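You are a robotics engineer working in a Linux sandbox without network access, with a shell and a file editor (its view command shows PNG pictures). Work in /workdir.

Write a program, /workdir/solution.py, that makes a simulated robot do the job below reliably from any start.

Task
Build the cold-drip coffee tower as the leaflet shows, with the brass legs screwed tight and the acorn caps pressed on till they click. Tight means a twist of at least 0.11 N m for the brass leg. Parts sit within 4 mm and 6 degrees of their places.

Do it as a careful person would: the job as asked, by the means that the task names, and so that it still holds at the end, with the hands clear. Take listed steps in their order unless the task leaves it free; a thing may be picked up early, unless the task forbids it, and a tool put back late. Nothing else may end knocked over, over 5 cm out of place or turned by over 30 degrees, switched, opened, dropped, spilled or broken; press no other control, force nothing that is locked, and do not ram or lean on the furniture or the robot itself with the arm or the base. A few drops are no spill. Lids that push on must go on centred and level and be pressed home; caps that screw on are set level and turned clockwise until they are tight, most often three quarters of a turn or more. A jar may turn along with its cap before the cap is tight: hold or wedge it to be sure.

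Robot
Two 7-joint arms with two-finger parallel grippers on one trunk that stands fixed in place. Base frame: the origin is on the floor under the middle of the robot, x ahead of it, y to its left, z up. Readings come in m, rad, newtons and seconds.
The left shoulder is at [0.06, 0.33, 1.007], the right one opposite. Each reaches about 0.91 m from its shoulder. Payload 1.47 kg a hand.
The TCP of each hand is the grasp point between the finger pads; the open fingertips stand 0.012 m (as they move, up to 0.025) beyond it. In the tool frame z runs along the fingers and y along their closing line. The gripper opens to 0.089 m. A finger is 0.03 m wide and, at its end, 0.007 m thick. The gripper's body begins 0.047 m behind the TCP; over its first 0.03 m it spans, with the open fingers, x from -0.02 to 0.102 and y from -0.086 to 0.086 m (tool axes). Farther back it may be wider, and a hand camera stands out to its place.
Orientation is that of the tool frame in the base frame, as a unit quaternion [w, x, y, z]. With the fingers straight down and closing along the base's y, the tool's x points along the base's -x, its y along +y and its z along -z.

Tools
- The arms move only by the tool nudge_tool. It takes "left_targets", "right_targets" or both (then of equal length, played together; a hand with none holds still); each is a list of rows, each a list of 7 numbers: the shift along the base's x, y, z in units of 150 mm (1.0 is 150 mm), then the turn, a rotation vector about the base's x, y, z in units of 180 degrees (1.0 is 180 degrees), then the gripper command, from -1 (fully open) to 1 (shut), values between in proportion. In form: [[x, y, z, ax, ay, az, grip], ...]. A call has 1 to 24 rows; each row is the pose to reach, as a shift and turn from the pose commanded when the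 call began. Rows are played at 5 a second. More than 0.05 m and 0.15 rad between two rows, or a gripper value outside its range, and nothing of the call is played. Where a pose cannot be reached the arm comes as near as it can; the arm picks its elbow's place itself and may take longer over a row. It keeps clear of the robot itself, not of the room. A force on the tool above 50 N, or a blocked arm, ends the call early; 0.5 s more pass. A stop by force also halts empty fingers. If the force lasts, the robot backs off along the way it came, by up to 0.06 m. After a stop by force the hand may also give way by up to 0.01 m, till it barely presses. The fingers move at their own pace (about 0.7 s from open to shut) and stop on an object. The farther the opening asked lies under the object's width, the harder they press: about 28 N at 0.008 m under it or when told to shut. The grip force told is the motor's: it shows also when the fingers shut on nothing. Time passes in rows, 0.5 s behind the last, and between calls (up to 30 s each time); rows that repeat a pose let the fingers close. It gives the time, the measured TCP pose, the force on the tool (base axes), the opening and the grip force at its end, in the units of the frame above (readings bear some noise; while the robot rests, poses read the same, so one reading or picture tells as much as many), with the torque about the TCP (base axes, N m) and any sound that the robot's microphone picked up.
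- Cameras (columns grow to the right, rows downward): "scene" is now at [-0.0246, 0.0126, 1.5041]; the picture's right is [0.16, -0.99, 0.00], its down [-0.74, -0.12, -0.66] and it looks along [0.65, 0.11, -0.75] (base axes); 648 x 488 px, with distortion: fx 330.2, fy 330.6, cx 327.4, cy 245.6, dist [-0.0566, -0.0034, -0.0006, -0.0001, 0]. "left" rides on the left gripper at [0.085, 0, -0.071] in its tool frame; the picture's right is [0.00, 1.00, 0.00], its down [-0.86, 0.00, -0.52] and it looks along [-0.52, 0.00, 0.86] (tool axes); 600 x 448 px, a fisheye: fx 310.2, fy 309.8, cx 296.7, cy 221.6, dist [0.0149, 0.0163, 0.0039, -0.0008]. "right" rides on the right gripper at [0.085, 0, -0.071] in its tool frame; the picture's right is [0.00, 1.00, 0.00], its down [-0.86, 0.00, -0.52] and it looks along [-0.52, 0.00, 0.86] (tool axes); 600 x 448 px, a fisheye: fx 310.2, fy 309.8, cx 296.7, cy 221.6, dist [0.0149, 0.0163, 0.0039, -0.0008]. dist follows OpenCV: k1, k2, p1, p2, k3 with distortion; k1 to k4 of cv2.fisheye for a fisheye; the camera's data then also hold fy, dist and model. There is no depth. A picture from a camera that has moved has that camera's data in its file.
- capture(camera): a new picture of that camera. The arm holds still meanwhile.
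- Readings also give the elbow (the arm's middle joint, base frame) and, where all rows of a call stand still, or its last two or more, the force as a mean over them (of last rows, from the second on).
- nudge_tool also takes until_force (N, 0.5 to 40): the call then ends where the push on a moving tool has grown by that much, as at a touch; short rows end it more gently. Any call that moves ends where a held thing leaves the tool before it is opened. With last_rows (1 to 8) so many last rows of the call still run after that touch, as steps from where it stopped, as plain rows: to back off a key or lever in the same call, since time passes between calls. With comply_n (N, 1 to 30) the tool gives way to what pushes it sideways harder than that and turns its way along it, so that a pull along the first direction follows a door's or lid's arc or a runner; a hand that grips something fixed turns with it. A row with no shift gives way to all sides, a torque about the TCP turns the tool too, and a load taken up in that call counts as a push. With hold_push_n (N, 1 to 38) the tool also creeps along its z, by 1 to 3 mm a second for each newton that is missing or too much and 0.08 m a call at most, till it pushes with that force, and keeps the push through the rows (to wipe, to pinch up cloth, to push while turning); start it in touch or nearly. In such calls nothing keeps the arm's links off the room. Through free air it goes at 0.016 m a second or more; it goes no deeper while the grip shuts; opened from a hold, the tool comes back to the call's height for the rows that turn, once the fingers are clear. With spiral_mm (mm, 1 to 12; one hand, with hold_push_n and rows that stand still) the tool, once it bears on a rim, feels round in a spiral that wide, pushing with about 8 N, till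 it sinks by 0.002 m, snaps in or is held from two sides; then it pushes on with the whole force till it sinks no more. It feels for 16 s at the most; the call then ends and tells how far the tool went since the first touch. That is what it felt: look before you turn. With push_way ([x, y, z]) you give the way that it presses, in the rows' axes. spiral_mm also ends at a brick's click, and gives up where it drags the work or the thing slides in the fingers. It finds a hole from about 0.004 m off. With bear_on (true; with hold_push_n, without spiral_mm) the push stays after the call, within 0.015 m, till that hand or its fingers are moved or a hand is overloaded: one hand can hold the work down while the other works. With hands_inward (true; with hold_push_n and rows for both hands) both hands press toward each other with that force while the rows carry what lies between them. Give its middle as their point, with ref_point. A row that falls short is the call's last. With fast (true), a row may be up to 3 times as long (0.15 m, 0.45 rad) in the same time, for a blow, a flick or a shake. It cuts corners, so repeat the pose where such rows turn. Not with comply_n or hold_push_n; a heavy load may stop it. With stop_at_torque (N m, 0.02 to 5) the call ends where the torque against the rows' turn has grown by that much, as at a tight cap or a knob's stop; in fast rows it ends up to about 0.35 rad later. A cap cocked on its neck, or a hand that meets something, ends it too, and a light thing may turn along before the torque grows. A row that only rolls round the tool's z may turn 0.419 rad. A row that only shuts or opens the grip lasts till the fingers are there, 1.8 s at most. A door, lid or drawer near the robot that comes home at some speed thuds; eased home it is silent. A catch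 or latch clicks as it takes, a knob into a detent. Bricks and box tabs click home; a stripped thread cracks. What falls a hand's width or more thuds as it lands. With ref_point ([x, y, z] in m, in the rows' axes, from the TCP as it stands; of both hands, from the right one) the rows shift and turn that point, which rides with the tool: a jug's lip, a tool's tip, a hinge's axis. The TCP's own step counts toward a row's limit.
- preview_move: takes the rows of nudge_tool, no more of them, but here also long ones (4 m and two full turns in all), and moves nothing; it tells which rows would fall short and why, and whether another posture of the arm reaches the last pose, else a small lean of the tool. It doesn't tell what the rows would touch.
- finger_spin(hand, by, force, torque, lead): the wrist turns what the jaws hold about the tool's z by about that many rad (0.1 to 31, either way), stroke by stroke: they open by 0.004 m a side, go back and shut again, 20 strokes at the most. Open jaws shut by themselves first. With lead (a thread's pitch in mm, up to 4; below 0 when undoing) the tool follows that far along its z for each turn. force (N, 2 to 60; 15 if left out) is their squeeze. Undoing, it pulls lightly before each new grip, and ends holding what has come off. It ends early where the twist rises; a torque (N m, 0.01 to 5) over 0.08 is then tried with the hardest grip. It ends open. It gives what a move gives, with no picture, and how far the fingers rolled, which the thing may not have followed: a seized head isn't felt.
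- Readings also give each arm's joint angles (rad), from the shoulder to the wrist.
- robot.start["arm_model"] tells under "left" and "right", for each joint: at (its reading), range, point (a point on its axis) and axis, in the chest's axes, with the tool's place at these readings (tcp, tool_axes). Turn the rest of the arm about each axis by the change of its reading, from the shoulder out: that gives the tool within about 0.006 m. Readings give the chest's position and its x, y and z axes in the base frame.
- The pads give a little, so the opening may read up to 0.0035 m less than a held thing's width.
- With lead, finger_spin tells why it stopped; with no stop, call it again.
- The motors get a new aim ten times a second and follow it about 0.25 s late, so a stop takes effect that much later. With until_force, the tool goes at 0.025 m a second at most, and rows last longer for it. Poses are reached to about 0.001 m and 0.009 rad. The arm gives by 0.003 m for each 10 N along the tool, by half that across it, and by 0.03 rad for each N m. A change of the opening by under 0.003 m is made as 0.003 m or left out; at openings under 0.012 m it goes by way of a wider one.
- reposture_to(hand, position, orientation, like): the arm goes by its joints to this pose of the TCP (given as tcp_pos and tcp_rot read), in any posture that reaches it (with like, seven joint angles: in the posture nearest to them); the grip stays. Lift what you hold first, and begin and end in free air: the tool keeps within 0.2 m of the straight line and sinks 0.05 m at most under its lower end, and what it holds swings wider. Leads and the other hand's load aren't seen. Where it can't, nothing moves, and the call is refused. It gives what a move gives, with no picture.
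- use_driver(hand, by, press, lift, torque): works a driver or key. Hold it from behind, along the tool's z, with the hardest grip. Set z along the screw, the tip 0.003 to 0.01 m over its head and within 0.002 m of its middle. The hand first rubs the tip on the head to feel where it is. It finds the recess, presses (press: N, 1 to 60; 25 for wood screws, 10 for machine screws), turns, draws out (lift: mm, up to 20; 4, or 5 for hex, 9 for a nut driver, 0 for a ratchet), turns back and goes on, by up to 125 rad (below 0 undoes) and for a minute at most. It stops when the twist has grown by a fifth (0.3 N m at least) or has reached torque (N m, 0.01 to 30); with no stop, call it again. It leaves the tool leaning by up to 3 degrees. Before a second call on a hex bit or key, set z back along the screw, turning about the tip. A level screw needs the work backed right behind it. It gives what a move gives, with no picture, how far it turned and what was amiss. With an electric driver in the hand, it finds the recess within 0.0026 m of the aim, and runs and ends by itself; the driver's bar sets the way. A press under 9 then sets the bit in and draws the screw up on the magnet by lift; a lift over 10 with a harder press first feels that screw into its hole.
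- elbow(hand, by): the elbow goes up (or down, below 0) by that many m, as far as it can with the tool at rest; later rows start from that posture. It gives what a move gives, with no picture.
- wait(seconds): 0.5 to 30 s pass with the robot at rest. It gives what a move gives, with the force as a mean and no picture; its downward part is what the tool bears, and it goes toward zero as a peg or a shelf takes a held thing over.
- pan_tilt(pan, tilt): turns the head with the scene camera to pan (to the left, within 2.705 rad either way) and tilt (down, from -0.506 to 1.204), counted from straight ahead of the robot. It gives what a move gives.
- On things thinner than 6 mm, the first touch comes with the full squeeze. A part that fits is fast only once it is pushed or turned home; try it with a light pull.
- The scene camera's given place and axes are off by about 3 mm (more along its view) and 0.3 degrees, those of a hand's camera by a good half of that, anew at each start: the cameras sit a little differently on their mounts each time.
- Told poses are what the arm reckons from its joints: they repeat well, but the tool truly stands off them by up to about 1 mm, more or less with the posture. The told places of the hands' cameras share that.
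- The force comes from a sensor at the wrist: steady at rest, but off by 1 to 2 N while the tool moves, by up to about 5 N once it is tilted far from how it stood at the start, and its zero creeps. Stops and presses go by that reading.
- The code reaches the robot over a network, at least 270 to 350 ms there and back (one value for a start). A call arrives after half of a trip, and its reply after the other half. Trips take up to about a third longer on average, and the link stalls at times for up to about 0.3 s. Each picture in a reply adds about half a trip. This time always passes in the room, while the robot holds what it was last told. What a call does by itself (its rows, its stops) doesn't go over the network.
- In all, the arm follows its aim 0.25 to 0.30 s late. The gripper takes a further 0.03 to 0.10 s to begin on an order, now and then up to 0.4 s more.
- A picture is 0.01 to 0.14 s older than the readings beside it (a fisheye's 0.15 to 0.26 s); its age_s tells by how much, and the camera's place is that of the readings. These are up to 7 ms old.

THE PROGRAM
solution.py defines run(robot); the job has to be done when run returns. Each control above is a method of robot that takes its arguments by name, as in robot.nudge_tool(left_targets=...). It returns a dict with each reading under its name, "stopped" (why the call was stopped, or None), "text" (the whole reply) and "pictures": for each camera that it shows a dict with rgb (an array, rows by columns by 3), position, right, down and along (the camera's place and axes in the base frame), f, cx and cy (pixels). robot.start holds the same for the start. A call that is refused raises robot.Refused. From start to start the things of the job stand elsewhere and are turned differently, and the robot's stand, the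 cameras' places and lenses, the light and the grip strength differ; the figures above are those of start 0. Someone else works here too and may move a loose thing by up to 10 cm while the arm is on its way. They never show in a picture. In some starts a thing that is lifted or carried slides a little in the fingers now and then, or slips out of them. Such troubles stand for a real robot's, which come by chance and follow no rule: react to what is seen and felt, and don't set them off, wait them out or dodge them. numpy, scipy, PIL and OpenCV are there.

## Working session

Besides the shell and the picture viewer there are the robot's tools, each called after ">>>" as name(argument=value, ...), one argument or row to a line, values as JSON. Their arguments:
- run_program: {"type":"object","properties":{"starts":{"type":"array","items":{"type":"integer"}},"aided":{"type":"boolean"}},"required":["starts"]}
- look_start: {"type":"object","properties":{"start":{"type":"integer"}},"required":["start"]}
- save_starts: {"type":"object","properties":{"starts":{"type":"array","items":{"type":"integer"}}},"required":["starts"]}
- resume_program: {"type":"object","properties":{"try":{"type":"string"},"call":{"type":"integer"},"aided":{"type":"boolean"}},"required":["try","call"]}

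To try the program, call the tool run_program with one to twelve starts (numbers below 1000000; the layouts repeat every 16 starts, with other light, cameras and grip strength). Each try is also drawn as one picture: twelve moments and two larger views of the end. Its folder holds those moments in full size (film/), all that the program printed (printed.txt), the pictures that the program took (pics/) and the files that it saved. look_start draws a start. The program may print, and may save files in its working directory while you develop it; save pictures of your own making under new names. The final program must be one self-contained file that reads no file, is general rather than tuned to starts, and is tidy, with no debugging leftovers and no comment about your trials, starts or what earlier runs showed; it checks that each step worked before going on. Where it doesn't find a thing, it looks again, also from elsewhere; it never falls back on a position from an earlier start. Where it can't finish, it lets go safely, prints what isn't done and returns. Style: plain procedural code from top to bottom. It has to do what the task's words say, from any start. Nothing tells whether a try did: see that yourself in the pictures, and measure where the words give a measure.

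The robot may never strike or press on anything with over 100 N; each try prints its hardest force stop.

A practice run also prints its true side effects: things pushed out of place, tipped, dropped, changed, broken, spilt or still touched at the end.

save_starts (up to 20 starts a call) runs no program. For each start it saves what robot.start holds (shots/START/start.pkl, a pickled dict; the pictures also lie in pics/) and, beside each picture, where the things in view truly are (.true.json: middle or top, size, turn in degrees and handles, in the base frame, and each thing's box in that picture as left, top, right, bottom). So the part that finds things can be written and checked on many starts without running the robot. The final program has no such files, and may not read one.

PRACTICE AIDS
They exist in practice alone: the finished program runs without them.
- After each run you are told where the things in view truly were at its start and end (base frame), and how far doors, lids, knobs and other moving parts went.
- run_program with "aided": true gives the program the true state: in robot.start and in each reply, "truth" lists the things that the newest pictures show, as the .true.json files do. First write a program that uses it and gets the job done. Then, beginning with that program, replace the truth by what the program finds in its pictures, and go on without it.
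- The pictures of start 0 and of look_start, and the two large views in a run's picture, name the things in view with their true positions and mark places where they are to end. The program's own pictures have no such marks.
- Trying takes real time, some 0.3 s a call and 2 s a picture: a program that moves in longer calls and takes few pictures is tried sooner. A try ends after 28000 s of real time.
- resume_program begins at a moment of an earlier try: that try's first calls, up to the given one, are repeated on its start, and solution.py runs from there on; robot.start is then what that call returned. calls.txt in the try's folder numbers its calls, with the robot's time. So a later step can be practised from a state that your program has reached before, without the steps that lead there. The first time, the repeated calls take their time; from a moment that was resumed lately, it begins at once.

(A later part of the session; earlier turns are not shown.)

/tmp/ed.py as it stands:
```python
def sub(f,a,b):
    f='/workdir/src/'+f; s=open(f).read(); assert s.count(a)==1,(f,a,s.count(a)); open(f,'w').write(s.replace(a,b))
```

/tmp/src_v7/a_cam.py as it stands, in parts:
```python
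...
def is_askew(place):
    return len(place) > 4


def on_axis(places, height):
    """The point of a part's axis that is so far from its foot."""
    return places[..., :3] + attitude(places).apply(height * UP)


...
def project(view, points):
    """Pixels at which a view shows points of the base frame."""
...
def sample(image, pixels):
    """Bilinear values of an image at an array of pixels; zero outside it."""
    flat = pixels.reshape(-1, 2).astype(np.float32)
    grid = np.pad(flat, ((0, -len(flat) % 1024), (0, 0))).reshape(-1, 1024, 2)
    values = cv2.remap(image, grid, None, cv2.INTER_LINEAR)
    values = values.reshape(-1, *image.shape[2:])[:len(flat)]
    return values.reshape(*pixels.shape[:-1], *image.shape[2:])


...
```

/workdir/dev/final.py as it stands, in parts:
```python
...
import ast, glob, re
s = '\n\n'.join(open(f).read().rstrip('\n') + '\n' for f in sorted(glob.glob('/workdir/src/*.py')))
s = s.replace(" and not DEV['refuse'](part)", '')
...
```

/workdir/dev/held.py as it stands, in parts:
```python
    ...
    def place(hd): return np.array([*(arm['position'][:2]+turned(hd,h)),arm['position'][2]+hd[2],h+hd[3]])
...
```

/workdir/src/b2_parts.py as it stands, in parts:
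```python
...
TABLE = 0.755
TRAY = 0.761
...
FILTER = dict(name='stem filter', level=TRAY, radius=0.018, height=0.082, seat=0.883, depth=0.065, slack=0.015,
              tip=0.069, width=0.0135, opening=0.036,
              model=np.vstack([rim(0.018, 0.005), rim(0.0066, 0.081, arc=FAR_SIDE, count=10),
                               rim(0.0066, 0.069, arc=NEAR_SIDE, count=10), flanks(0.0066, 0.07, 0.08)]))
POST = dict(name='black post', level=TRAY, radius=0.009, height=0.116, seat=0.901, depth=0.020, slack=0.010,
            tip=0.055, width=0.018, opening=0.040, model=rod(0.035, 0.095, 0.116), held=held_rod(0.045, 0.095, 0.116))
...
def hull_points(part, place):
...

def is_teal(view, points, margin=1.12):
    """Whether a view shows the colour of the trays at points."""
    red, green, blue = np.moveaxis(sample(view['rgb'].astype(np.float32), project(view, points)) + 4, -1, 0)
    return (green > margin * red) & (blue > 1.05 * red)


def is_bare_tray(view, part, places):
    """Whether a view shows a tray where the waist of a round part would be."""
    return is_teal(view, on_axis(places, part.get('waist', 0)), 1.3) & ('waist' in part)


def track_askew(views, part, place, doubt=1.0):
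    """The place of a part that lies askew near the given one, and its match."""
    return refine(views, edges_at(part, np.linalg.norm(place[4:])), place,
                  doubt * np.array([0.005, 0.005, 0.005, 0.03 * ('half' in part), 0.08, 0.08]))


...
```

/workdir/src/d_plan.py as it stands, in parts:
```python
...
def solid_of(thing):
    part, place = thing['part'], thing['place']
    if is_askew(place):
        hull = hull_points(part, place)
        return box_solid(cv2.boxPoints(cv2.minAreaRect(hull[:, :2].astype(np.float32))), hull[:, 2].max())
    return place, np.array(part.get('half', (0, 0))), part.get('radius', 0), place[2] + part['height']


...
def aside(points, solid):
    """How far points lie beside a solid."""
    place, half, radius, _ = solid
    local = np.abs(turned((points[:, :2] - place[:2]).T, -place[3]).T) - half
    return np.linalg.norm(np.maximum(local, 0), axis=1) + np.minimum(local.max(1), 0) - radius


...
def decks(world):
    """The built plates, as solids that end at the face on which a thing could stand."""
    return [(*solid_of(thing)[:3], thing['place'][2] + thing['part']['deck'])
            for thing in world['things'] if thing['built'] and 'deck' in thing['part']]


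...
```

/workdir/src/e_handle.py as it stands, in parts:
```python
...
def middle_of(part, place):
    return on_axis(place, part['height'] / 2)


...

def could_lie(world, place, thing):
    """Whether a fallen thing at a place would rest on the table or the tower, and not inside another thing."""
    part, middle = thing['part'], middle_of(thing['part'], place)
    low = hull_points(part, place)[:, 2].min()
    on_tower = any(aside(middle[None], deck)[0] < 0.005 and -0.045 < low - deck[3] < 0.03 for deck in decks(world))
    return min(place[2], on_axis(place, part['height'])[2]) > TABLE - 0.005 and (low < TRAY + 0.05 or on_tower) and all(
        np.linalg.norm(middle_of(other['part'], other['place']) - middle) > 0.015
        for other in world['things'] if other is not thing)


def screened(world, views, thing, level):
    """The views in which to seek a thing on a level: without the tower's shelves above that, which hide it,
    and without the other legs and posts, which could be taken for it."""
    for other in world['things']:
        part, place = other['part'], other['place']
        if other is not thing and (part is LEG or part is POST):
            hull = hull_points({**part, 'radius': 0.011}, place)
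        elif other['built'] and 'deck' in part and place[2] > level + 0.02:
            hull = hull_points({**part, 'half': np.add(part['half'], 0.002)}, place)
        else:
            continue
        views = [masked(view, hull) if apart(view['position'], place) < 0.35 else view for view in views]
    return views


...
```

```bash
cd /workdir && cat > /tmp/e4.py <<'EOF'
exec(open('/tmp/ed.py').read())
import os; os.chdir('/workdir/src'); E='e_handle.py'; B='b2_parts.py'
def between(f, a, b, new):
    s=open(f).read(); i=s.index(a); j=s.index(b, i); open(f,'w').write(s[:i]+new+s[j:])
between(B,'def is_teal','def track_askew','''def colours(view, points):
    """The red, green and blue in which a view shows points."""
    return np.moveaxis(sample(view['rgb'].astype(np.float32), project(view, points)) + 4, -1, 0)


def is_teal(view, points, margin=1.12):
    """Whether a view shows the colour of the trays at points."""
    red, green, blue = colours(view, points)
    return (green > margin * red) & (blue > 1.05 * red)


def is_bare(view, part, places):
    """Whether a view shows a tray where the waist of a round part would be, or wood where that is black."""
    waists = on_axis(places, part.get('waist', 0))
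    red, _, blue = colours(view, waists)
    wooden = (red > 1.7 * blue) & (part is POST or part is FILTER)
    return (is_teal(view, waists, 1.3) | wooden) & (sample(view['clear'], project(view, waists)) > 0) & (
        'waist' in part)


''')
s=open(B).read().replace('is_bare_tray','is_bare'); open(B,'w').write(s)
between(E,'def could_lie','def screened','''def could_lie(world, place, thing):
    """Whether a fallen thing at a place would rest on the table or the tower, and not inside another thing."""
    part, middle = thing['part'], middle_of(thing['part'], place)
    low = hull_points(part, place)[:, 2].min()
    on_tower = any(aside(middle[None], deck)[0] < 0.005 and -0.045 < low - deck[3] < 0.03 for deck in decks(world))
    others = [solid_of(other) for other in world['things'] if other is not thing and not is_askew(other['place'])]
    inside = any(aside(middle[None], other)[0] < 0 and other[0][2] < middle[2] < other[3] - 0.002 for other in others)
    above_table = min(place[2], on_axis(place, part['height'])[2]) > TABLE - 0.005
    return above_table and (low < TRAY + 0.05 or on_tower) and not inside


''')
EOF
python3 /tmp/e4.py && python3 dev/final.py
(python3 /tmp/t10.py 'post' 040_start13 039_start1 040_start16 > /tmp/o1 2>&1 & python3 /tmp/t10.py 'filter|lid|leg' 040_start20 040_start14 040_start13 > /tmp/o2 2>&1; wait); cat /tmp/o1 /tmp/o2
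```

```text
1673 lines
040_start13 black post (array([ 0.552, -0.009,  0.77 ]), 90) 4
Traceback (most recent call last):
  File "/tmp/t10.py", line 38, in <module>
    t0=time.time(); R=fallen_places(c['world'],c['views'][max(0,k-1):k+2],c['thing'],c['around'],radius)
                      ~~~~~~~~~~~~~^^^^^^^^^^^^^^^^^^^^^^^^^^^^^^^^^^^^^^^^^^^^^^^^^^^^^^^^^^^^^^^^^^^^^
  File "<string>", line 66, in fallen_places
  File "<string>", line 147, in best_first
  File "<string>", line 67, in <genexpr>
  File "<string>", line 200, in find_askew
  File "<string>", line 200, in <genexpr>
  File "<string>", line 151, in is_bare
  File "<string>", line 87, in sample
TypeError: reshape() takes exactly 1 argument (0 given)
040_start20 brass leg (array([0.641, 0.163, 0.826]), 0) 2
Traceback (most recent call last):
  File "/tmp/t10.py", line 38, in <module>
    t0=time.time(); R=fallen_places(c['world'],c['views'][max(0,k-1):k+2],c['thing'],c['around'],radius)
                      ~~~~~~~~~~~~~^^^^^^^^^^^^^^^^^^^^^^^^^^^^^^^^^^^^^^^^^^^^^^^^^^^^^^^^^^^^^^^^^^^^^
  File "<string>", line 66, in fallen_places
  File "<string>", line 147, in best_first
  File "<string>", line 67, in <genexpr>
  File "<string>", line 200, in find_askew
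  File "<string>", line 200, in <genexpr>
  File "<string>", line 151, in is_bare
  File "<string>", line 87, in sample
TypeError: reshape() takes exactly 1 argument (0 given)
```

```bash
cd /workdir && python3 - <<'EOF'
exec(open('/tmp/ed.py').read())
sub('a_cam.py',"values.reshape(*pixels.shape[:-1], *image.shape[2:])","values.reshape(pixels.shape[:-1] + image.shape[2:])")
EOF
(python3 /tmp/t10.py 'post' 040_start13 039_start1 040_start16 > /tmp/o1 2>&1 & python3 /tmp/t10.py 'filter|lid|leg' 040_start20 040_start14 040_start13 > /tmp/o2 2>&1; wait); cat /tmp/o1 /tmp/o2
```

```text
040_start13 black post (array([ 0.552, -0.009,  0.77 ]), 90) 4
   0 39s [('0.59', 111, 18), ('0.58', 126, 67), ('0.57', 8, 63)]
   1 65s [('0.61', 1, 91), ('0.51', 116, 68), ('0.50', 173, 66)]
   2 65s [('0.65', 1, 90), ('0.58', 114, 89), ('0.51', 99, 13)]
039_start1 black post (array([ 0.634, -0.083,  0.813]), 0) 3
   0 33s [('0.53', 213, 10), ('0.53', 248, 73), ('0.50', 120, 18)]
   1 58s [('0.57', 214, 10), ('0.46', 154, 24), ('0.43', 204, 42)]
040_start16 black post (array([ 0.567, -0.153,  0.77 ]), 90) 2
   0 19s [('0.62', 1, 89), ('0.47', 173, 14)]
040_start20 brass leg (array([0.641, 0.163, 0.826]), 0) 2
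   0 29s [('0.76', 3, 0), ('0.45', 123, 69), ('0.43', 157, 59)]
040_start20 stem filter (array([ 0.583, -0.071,  0.77 ]), 102) 2
   0 18s [('0.61', 0, 103), ('0.38', 69, 32), ('0.35', 182, 120)]
040_start14 stem filter (array([ 0.501, -0.137,  0.802]), 0) 2
   0 19s [('0.74', 1, 0), ('0.43', 48, 59), ('0.40', 74, 20)]
040_start14 lid (array([0.794, 0.034, 0.772]), 148) 4
   0 9s [('0.32', 325, 142), ('0.31', 162, 40), ('0.26', 279, 32)]
   1 16s [('0.60', 242, 60), ('0.35', 17, 156), ('0.25', 395, 56)]
   2 16s []
040_start13 brass leg (array([0.635, 0.263, 0.826]), 0) 2
   0 28s [('0.77', 2, 0), ('0.45', 96, 56), ('0.43', 94, 75)]
040_start13 stem filter (array([ 0.637, -0.116,  0.773]), 98) 2
   0 18s [('0.56', 2, 98), ('0.46', 189, 24), ('0.38', 158, 65)]
```

```bash
cd /workdir && ls && wc -l src/*.py && python3 dev/final.py && wc -l solution.py && cat /tmp/rd.py | head -120
```

```text
dev
pics
runs
shots
solution.py
src
start0
v
   94 src/a_cam.py
  176 src/b1_vis.py
  242 src/b2_parts.py
  190 src/c_arm.py
  162 src/d_plan.py
  541 src/e_handle.py
  291 src/f_steps.py
 1696 total
1673 lines
1673 solution.py
def _seeded(robot):
    rng = np.random.default_rng(int(robot.start['pictures']['scene']['rgb'].astype(np.int64).sum()) + SALT)
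    kinds = list(rng.choice(KINDS, COUNT, replace=False))
    DEV['DROP'] = {}
    for k in kinds:
        skip = int(rng.integers(4)) if k in ('brass leg', 'black post', 'acorn cap') else 0
        DEV['DROP'][str(k)] = [None] * skip + [round(float(rng.uniform(*FRAC)), 2)]
    print(DEV['DROP'])
_run2 = run
def run(robot):
    _seeded(robot); _run2(robot)
_fit = fit
def fit(arm, world, thing, host, *a):
    try: _fit(arm, world, thing, host, *a)
    except Hindered: raise
    except Unfinished as p:
        if any(thing['part'] is q for q in (LEG, WIDE, POST, NARROW)): raise
        print('FAILED', p); dbg('Unfinished:', p); clear_hand(arm, world)
        gone = [t for t in world['things'] if t is thing or (t['part'] is FILTER and thing['part'] is CUP) or (t['part'] is LID and thing['part'] is TANK)]
        world['fixtures'] += [solid_of(t) for t in gone]
        world['things'][:] = [t for t in world['things'] if not any(t is g for g in gone)]
```

```bash
cd /workdir && cat src/c_arm.py src/d_plan.py
```

```text
# ------------------------------------------------------------------ moving

FULL_OPENING = 0.089
SNUG = 0.014
CAMERA_PLACE = np.array([0.085, 0, -0.071])
CAMERA_AXES = np.array([[0, 1, 0], [-0.8561, 0, -0.5168], [-0.5168, 0, 0.8561]])


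class Unfinished(Exception):
    """A step of the job that cannot be completed."""


class Hindered(Unfinished):
    """A move through free air did not get to its end."""


class Slipped(Hindered):
    """The held part has left its place in the fingers."""

    def __str__(self):
        return 'a part slipped in the fingers'


def aim(heading, tilt=0.0):
    """Fingers down and the camera towards the heading; the tilt swings the fingertips that way."""
    return Rotation.from_euler('xyz', [np.pi, -tilt, heading])


def bearing(arm, point):
    return float(np.arctan2(point[1] - arm['shoulder'][1], point[0] - arm['shoulder'][0]))


def fingertip(gap):
    """How far the fingertips stand beyond the TCP."""
    return np.sqrt(0.055 ** 2 - (gap / 2 - 0.009) ** 2) - 0.030


def tip_depth(gap, tilt):
    """How far the lowest corner of the fingers hangs below the TCP."""
    return fingertip(gap) * np.cos(tilt) + 0.015 * abs(np.sin(tilt))


def hand_boxes(gap):
    """Fingers, knuckles, links, body, camera and wrist as (low corner, high corner) in tool axes."""
    tip, y = fingertip(gap), gap / 2
    half = [([-0.015, y, tip - 0.04], [0.015, y + 0.011, tip]),
            ([-0.018, y + 0.003, tip - 0.075], [0.018, y + 0.026, tip - 0.036]),
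            ([-0.018, min(y + 0.006, 0.022), -0.09], [0.018, max(0.06, y + 0.04), tip - 0.068])]
    other = [([a[0], -b[1], a[2]], [b[0], -a[1], b[2]]) for a, b in half]
    return half + other + [([-0.021, -0.05, -0.08], [0.037, 0.05, -0.047]),
                           ([-0.038, -0.062, -0.205], [0.038, 0.062, -0.077]),
                           ([0.06, -0.024, -0.1], [0.103, 0.024, -0.05]),
                           ([-0.12, -0.06, -0.29], [0.045, 0.06, -0.21])]


def in_reach(arm, pose):
    axis = aim(*pose[3:]).apply(UP)
    to_shoulder = arm['shoulder'] - (pose[:3] - 0.247 * axis)
    along = to_shoulder @ axis
    return np.hypot(along, np.linalg.norm(to_shoulder - along * axis) - 0.076) < 0.630


def leaning(arm, pose):
    """The pose with just enough tilt to be in reach; where tilt alone will not do, turned to face ahead."""
    for heading in np.linspace(pose[3], bearing(arm, pose), 4):
        for tilt in np.arange(pose[4], max(1.0, pose[4] + 0.01), 0.02):
            if in_reach(arm, np.array([*pose[:3], heading, tilt])):
                return np.array([*pose[:3], heading, tilt])
    raise Unfinished(f"the {arm['name']} arm cannot reach {np.round(pose[:3], 2)}")


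def new_arm(robot, name):
    side = 1 if name == 'left' else -1
    arm = {'robot': robot, 'name': name, 'side': side, 'shoulder': np.array([0.06, 0.33 * side, 1.007]),
           'mount': np.zeros(6), 'opening': FULL_OPENING, 'held': None, 'load': np.zeros((0, 3)),
           'heard': ''}
    note(arm, robot.start)
    accept_pose(arm)
    arm['usual joints'] = arm['joints']
    return arm


def note(arm, reply):
    name = arm['name']
    arm.update(position=np.array(reply[name + '_tcp_pos']),
               rotation=Rotation.from_quat(np.roll(reply[name + '_tcp_rot'], -1)),
               force=np.array(reply[name + '_contact_force']), twist=reply[name + '_wrist_torque'][2],
               gap=reply[name + '_finger_gap'], joints=list(reply[name + '_joint angles']),
               stopped=reply.get('stopped'), text=reply.get('text', ''))
    arm['heard'] += ''.join(line for line in arm['text'].splitlines() if line.startswith('heard'))


def accept_pose(arm):
    """Takes the measured pose as the commanded one. The heading counts the wrist's whole turn."""
    x, y, z = arm['rotation'].as_matrix().T
    rough = bearing(arm, arm['position']) + arm['side'] * arm['joints'][6]
    heading = rough + wrap(np.arctan2(y[0], -y[1]) - rough)
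    arm.update(goal=arm['position'], goal_rotation=arm['rotation'], heading=heading,
               tilt=float(np.arctan2(x[2], -z[2])))


def play(arm, poses, **options):
    """One call of nudge_tool with a row for each pose; True if it ran to its end."""
    grip = float(np.clip(1 - 2 * arm['opening'] / FULL_OPENING, -1, 1))
    rows = [[*((pose[:3] - arm['goal']) / 0.15).tolist(),
             *((aim(*pose[3:]) * arm['goal_rotation'].inv()).as_rotvec() / np.pi).tolist(), grip]
            for pose in poses]
    note(arm, arm['robot'].nudge_tool(**{arm['name'] + '_targets': rows}, **options))
    last = poses[-1]
    arm.update(goal=last[:3], goal_rotation=aim(*last[3:]), heading=last[3], tilt=last[4])
    complete = not arm['stopped'] and 'out of reach' not in arm['text']
    if not complete or 'hold_push_n' in options:
        accept_pose(arm)
    return complete


def pose_of(arm):
    return np.array([*arm['goal'], arm['heading'], arm['tilt']])


def follow(arm, poses, step=0.04, turn=0.14, rest=0, **options):
    """Moves in straight lines through (x, y, z, heading, tilt) poses; True if it got to the last."""
    rows, start = [], pose_of(arm)
    for end in poses:
        way = end - start
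        count = int(np.ceil(max(np.linalg.norm(way[:3]) / step, np.linalg.norm(way[3:]) / turn, 1e-6)))
        rows += list(np.linspace(start, end, count + 1)[1:])
        start = end
    rows += [start] * rest
    return all(play(arm, batch, **options) for batch in np.array_split(rows, int(np.ceil(len(rows) / 21))))


def shifted(arm, x=0.0, y=0.0, z=0.0, heading=0.0):
    return pose_of(arm) + [x, y, z, heading, 0]


def travel(arm, poses, rest=0, **options):
    """A move through free air, after which the readings correct the reckoned command."""
    if not follow(arm, poses, rest=rest, **options):
        if 'left the tool' in arm['text']:
            raise Slipped
        raise Hindered(f"the {arm['name']} arm was stopped: {arm['stopped'] or 'out of reach'}")
    if rest:
        error = arm['position'] - arm['goal']
        lag = (arm['rotation'] * arm['goal_rotation'].inv()).as_rotvec()
        arm['goal'] = arm['goal'] + error * (1.0 if np.linalg.norm(error) > 0.0013 else 0.3)
        arm['goal_rotation'] = Rotation.from_rotvec(0.5 * lag) * arm['goal_rotation']


def settle(arm, pose):
    """Moves to a pose and trims it to within a millimetre."""
    travel(arm, [pose], step=0.02, rest=2)
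    if np.linalg.norm(arm['position'] - pose[:3]) > 0.0009:
        travel(arm, [pose], rest=1)


def feel(arm, pose, force=4, step=0.002):
    """Moves gently towards a pose; True if something was touched on the way."""
    touched = not follow(arm, [pose], step=step, until_force=force)
    if touched and 'left the tool' in arm['text']:
        raise Slipped
    if touched and not arm['stopped'] and np.linalg.norm(arm['position'] - pose[:3]) > 0.01:
        raise Hindered(f"the {arm['name']} arm was stopped: out of reach")
    return touched


def jaws(arm, opening):
    arm['opening'] = opening
    follow(arm, [pose_of(arm)])


def masked(view, points):
    """The view without what a convex body with these points hides."""
    hidden = np.zeros(view['clear'].shape, np.uint8)
    cv2.fillConvexPoly(hidden, cv2.convexHull(project(view, points).astype(np.int32)), 1)
    clear = view['clear'] * (1 - hidden)
    return {**view, 'clear': clear, 'field': view['field'] * clear[..., None]}


def look(arm):
    """A view from the hand's camera, without the hand itself and the lens's dark corners."""
    picture = dict(arm['robot'].capture(camera=arm['name'])['pictures'][arm['name']])
    picture['position'] = arm['position'] + arm['rotation'].apply(CAMERA_PLACE)
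    picture['right'], picture['down'], picture['along'] = arm['rotation'].apply(CAMERA_AXES)
    clear = np.zeros(picture['rgb'].shape[:2], np.float32)
    cv2.circle(clear, (int(picture['cx']), int(picture['cy'])), int(1.1 * picture['f']), 1, -1)
    view = remounted(prepare(picture, cv2.erode(clear, np.ones((7, 7)), borderValue=0)), arm['mount'])
    for low, high in hand_boxes(arm['gap'])[:-3]:
        view = masked(view, arm['position'] + arm['rotation'].apply(box_points(low, high, 0.02)))
    return view
# ------------------------------------------------------------ keeping clear
# A solid is a column on the table: (place, half sizes, rounding radius, z of its top).

def new_thing(part, place):
    return {'part': part, 'place': place, 'stock': place, 'built': part is BASE, 'tried': []}


def solid_of(thing):
    part, place = thing['part'], thing['place']
    if is_askew(place):
        hull = hull_points(part, place)
        return box_solid(cv2.boxPoints(cv2.minAreaRect(hull[:, :2].astype(np.float32))), hull[:, 2].max())
    return place, np.array(part.get('half', (0, 0))), part.get('radius', 0), place[2] + part['height']


def box_solid(corners, top):
    side, end = corners[1] - corners[0], corners[2] - corners[1]
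    place = np.array([*corners.mean(0), TABLE, np.arctan2(side[1], side[0])])
    return place, np.array([np.linalg.norm(side), np.linalg.norm(end)]) / 2, 0, top


def solids(world, but=None):
    return world['fixtures'] + [solid_of(thing) for thing in world['things'] if thing is not but]


def aside(points, solid):
    """How far points lie beside a solid."""
    place, half, radius, _ = solid
    local = np.abs(turned((points[:, :2] - place[:2]).T, -place[3]).T) - half
    return np.linalg.norm(np.maximum(local, 0), axis=1) + np.minimum(local.max(1), 0) - radius


def beside_trays(world, points):
    """How far the nearest of the points lies from the trays; below zero inside one."""
    return min(aside(np.atleast_2d(points), box_solid(corners, TRAY)).min() for corners in world['trays'])


def decks(world):
    """The built plates, as solids that end at the face on which a thing could stand."""
    return [(*solid_of(thing)[:3], thing['place'][2] + thing['part']['deck'])
            for thing in world['things'] if thing['built'] and 'deck' in thing['part']]


def has_footing(world, place):
    """Whether the table, a tray or a plate of the tower lies right under a place."""
    if place[2] in (TABLE, TRAY):
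        return beside_trays(world, place) > -0.035 if place[2] == TABLE else beside_trays(world, place) < 0.01
    return any(place[2] == deck[3] and aside(place[None], deck)[0] < 0 for deck in decks(world))


def hand_points(gap, turn=0.0):
    """Points of the hand in tool axes. The wrist stays towards the shoulder when the hand turns."""
    *hand, wrist = [box_points(low, high, 0.014) for low, high in hand_boxes(gap)]
    return np.vstack([*hand, Rotation.from_rotvec(turn * UP).apply(wrist)])


def crowding(points, pose, columns):
    """How much the hand at a pose lacks of a comfortable distance from the solids."""
    points = pose[:3] + aim(*pose[3:]).apply(points)
    rooms = [np.maximum(aside(points, solid), points[:, 2] - solid[3]).min()
             for solid in columns if apart(solid[0], pose) < 0.35]
    return sum(max(0, 0.012 - room) + 10 * max(0, -room) for room in rooms)


def safe_height(points, pose, columns, margin=0.015):
    """The lowest z of the TCP at which the hand and its load pass over everything."""
    points = aim(*pose[3:]).apply(points) + [*pose[:2], 0]
    height = TRAY + margin - points[:, 2].min()
    for solid in columns:
        near = aside(points, solid) < margin
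        if near.any():
            height = max(height, solid[3] + margin - points[near, 2].min())
    return height


def go(arm, world, end, rest=2):
    """Goes over everything in the way to a pose, or to the lowest safe height above it."""
    start, end = pose_of(arm), np.array(end, float)
    points = np.vstack([hand_points(arm['gap']), hand_points(max(arm['opening'], arm['gap'])), arm['load']])
    columns = solids(world, arm['held'])
    count = 2 + int(max(apart(start, end) / 0.03, np.linalg.norm(end[3:] - start[3:]) / 0.13))
    poses = np.linspace(start, end, count)
    need = np.array([safe_height(points, pose, columns) for pose in poses])
    last = np.append(end[:2], [max(end[2], need[-1]), *end[3:]])
    need = np.max([need, np.r_[need[0], need[:-1]], np.r_[need[1:], need[-1]], poses[:, 2]], 0)
    poses[:, 2] = np.minimum(np.maximum.accumulate(need), np.maximum.accumulate(need[::-1])[::-1])
    travel(arm, [leaning(arm, pose) for pose in [*poses, last]], rest=rest)


def over(arm, xy, z, turn=0.0, tilt=0.0):
    return np.array([xy[0], xy[1], z, bearing(arm, xy) + turn, tilt])


def reposture(arm, pose, like):
    note(arm, arm['robot'].reposture_to(hand=arm['name'], position=pose[:3].tolist(), like=like,
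                                        orientation=np.roll(aim(*pose[3:]).as_quat(), 1).tolist()))
    accept_pose(arm)


def park(arm, world):
    """Takes the hand out of the way, and there unfolds a wrist that has bent over backwards."""
    pose = over(arm, [0.40, 0.42 * arm['side']], 1.1)
    if arm['joints'][5] < 0:
        go(arm, world, shifted(arm, z=pose[2] - arm['goal'][2]), rest=0)
        go(arm, world, over(arm, pose[:2] + [0.08, 0.03 * arm['side']], pose[2] + 0.05, tilt=arm['tilt']))
    else:
        go(arm, world, pose, rest=0)
    if arm['joints'][5] < 0 or abs(arm['joints'][6]) > 1.5:
        reposture(arm, pose, arm['usual joints'])
        go(arm, world, pose, rest=0)
    arm['usual joints'] = arm['joints']


def bend_back(arm, world, tilt):
    """Bends the wrist over backwards, out of the way of everything, for work with a nearly level hand."""
    park(arm, world)
    reposture(arm, over(arm, [0.6, 0.45 * arm['side']], 1.05, tilt=tilt), [*arm['joints'][:4], 0.0, -0.9, 0.0])


def grips(arm, part, place, tilt):
    """Ways to hold a part that stands at a place, as (kind, pose); one kind is one hold on the part."""
    z = place[2] + part['tip'] + tip_depth(part['width'], tilt)
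    if 'half' not in part:
        return [(0, over(arm, place, z, turn, tilt)) for turn in np.arange(-8, 9) * 0.2]
    ways = []
    for across in place[3] + np.array([0.5, -0.5]) * np.pi:
        xy = place[:2] - (part['half'][1] - part['width'] / 2) * direction(across)
        for side in (1, -1):
            ways.append((side, over(arm, xy, z, wrap(across + side * np.pi / 2 - bearing(arm, xy)), tilt)))
    return [way for way in ways if tilt == 0 and abs(way[1][3] - bearing(arm, way[1])) < 2.5]


def failures(thing, pose):
    """How often a grip much like this one has failed on a thing."""
    return sum(apart(pose, other) < 0.015 and np.abs(pose - other)[3:].max() < 0.22 for other in thing['tried'])


def plan_carry(arm, world, thing, seat):
    """The poses in which to take a thing and to set it on its seat, with the same tilt and hold;
    None if the hand has no room for that."""
    part, columns = thing['part'], solids(world, thing)
    points = hand_points(part['opening'])

    def ranked(place, tilt, lift):
        ways = []
        for kind, pose in grips(arm, part, place, tilt):
            if in_reach(arm, pose) and in_reach(arm, pose + [0, 0, lift, 0, 0]):
                turn = abs(pose[3] - bearing(arm, pose))
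                ways.append((kind, pose, turn * (0.15 + tilt) + 60 * crowding(points, pose, columns)
                             + 0.4 * failures(thing, pose)))
        return ways

    plans = []
    for tilt in np.arange(0, 0.85, 0.05):
        if plans and tilt > min(plan[0] for plan in plans):
            break
        settings = ranked(seat, tilt, part['depth'] + 0.015)
        plans += [(tilt + cost + more, take, put) for kind, take, cost in ranked(thing['place'], tilt, 0.04)
                  for same, put, more in settings if kind == same]
    cost, take, put = min(plans, key=lambda plan: plan[0], default=(np.inf, None, None))
    dbg('plan', part['name'], cost, 'take', take, 'put', put)
    return (take, put) if cost < (2 if thing.get('hunted') and not thing.get('moved') else 5) else None
```

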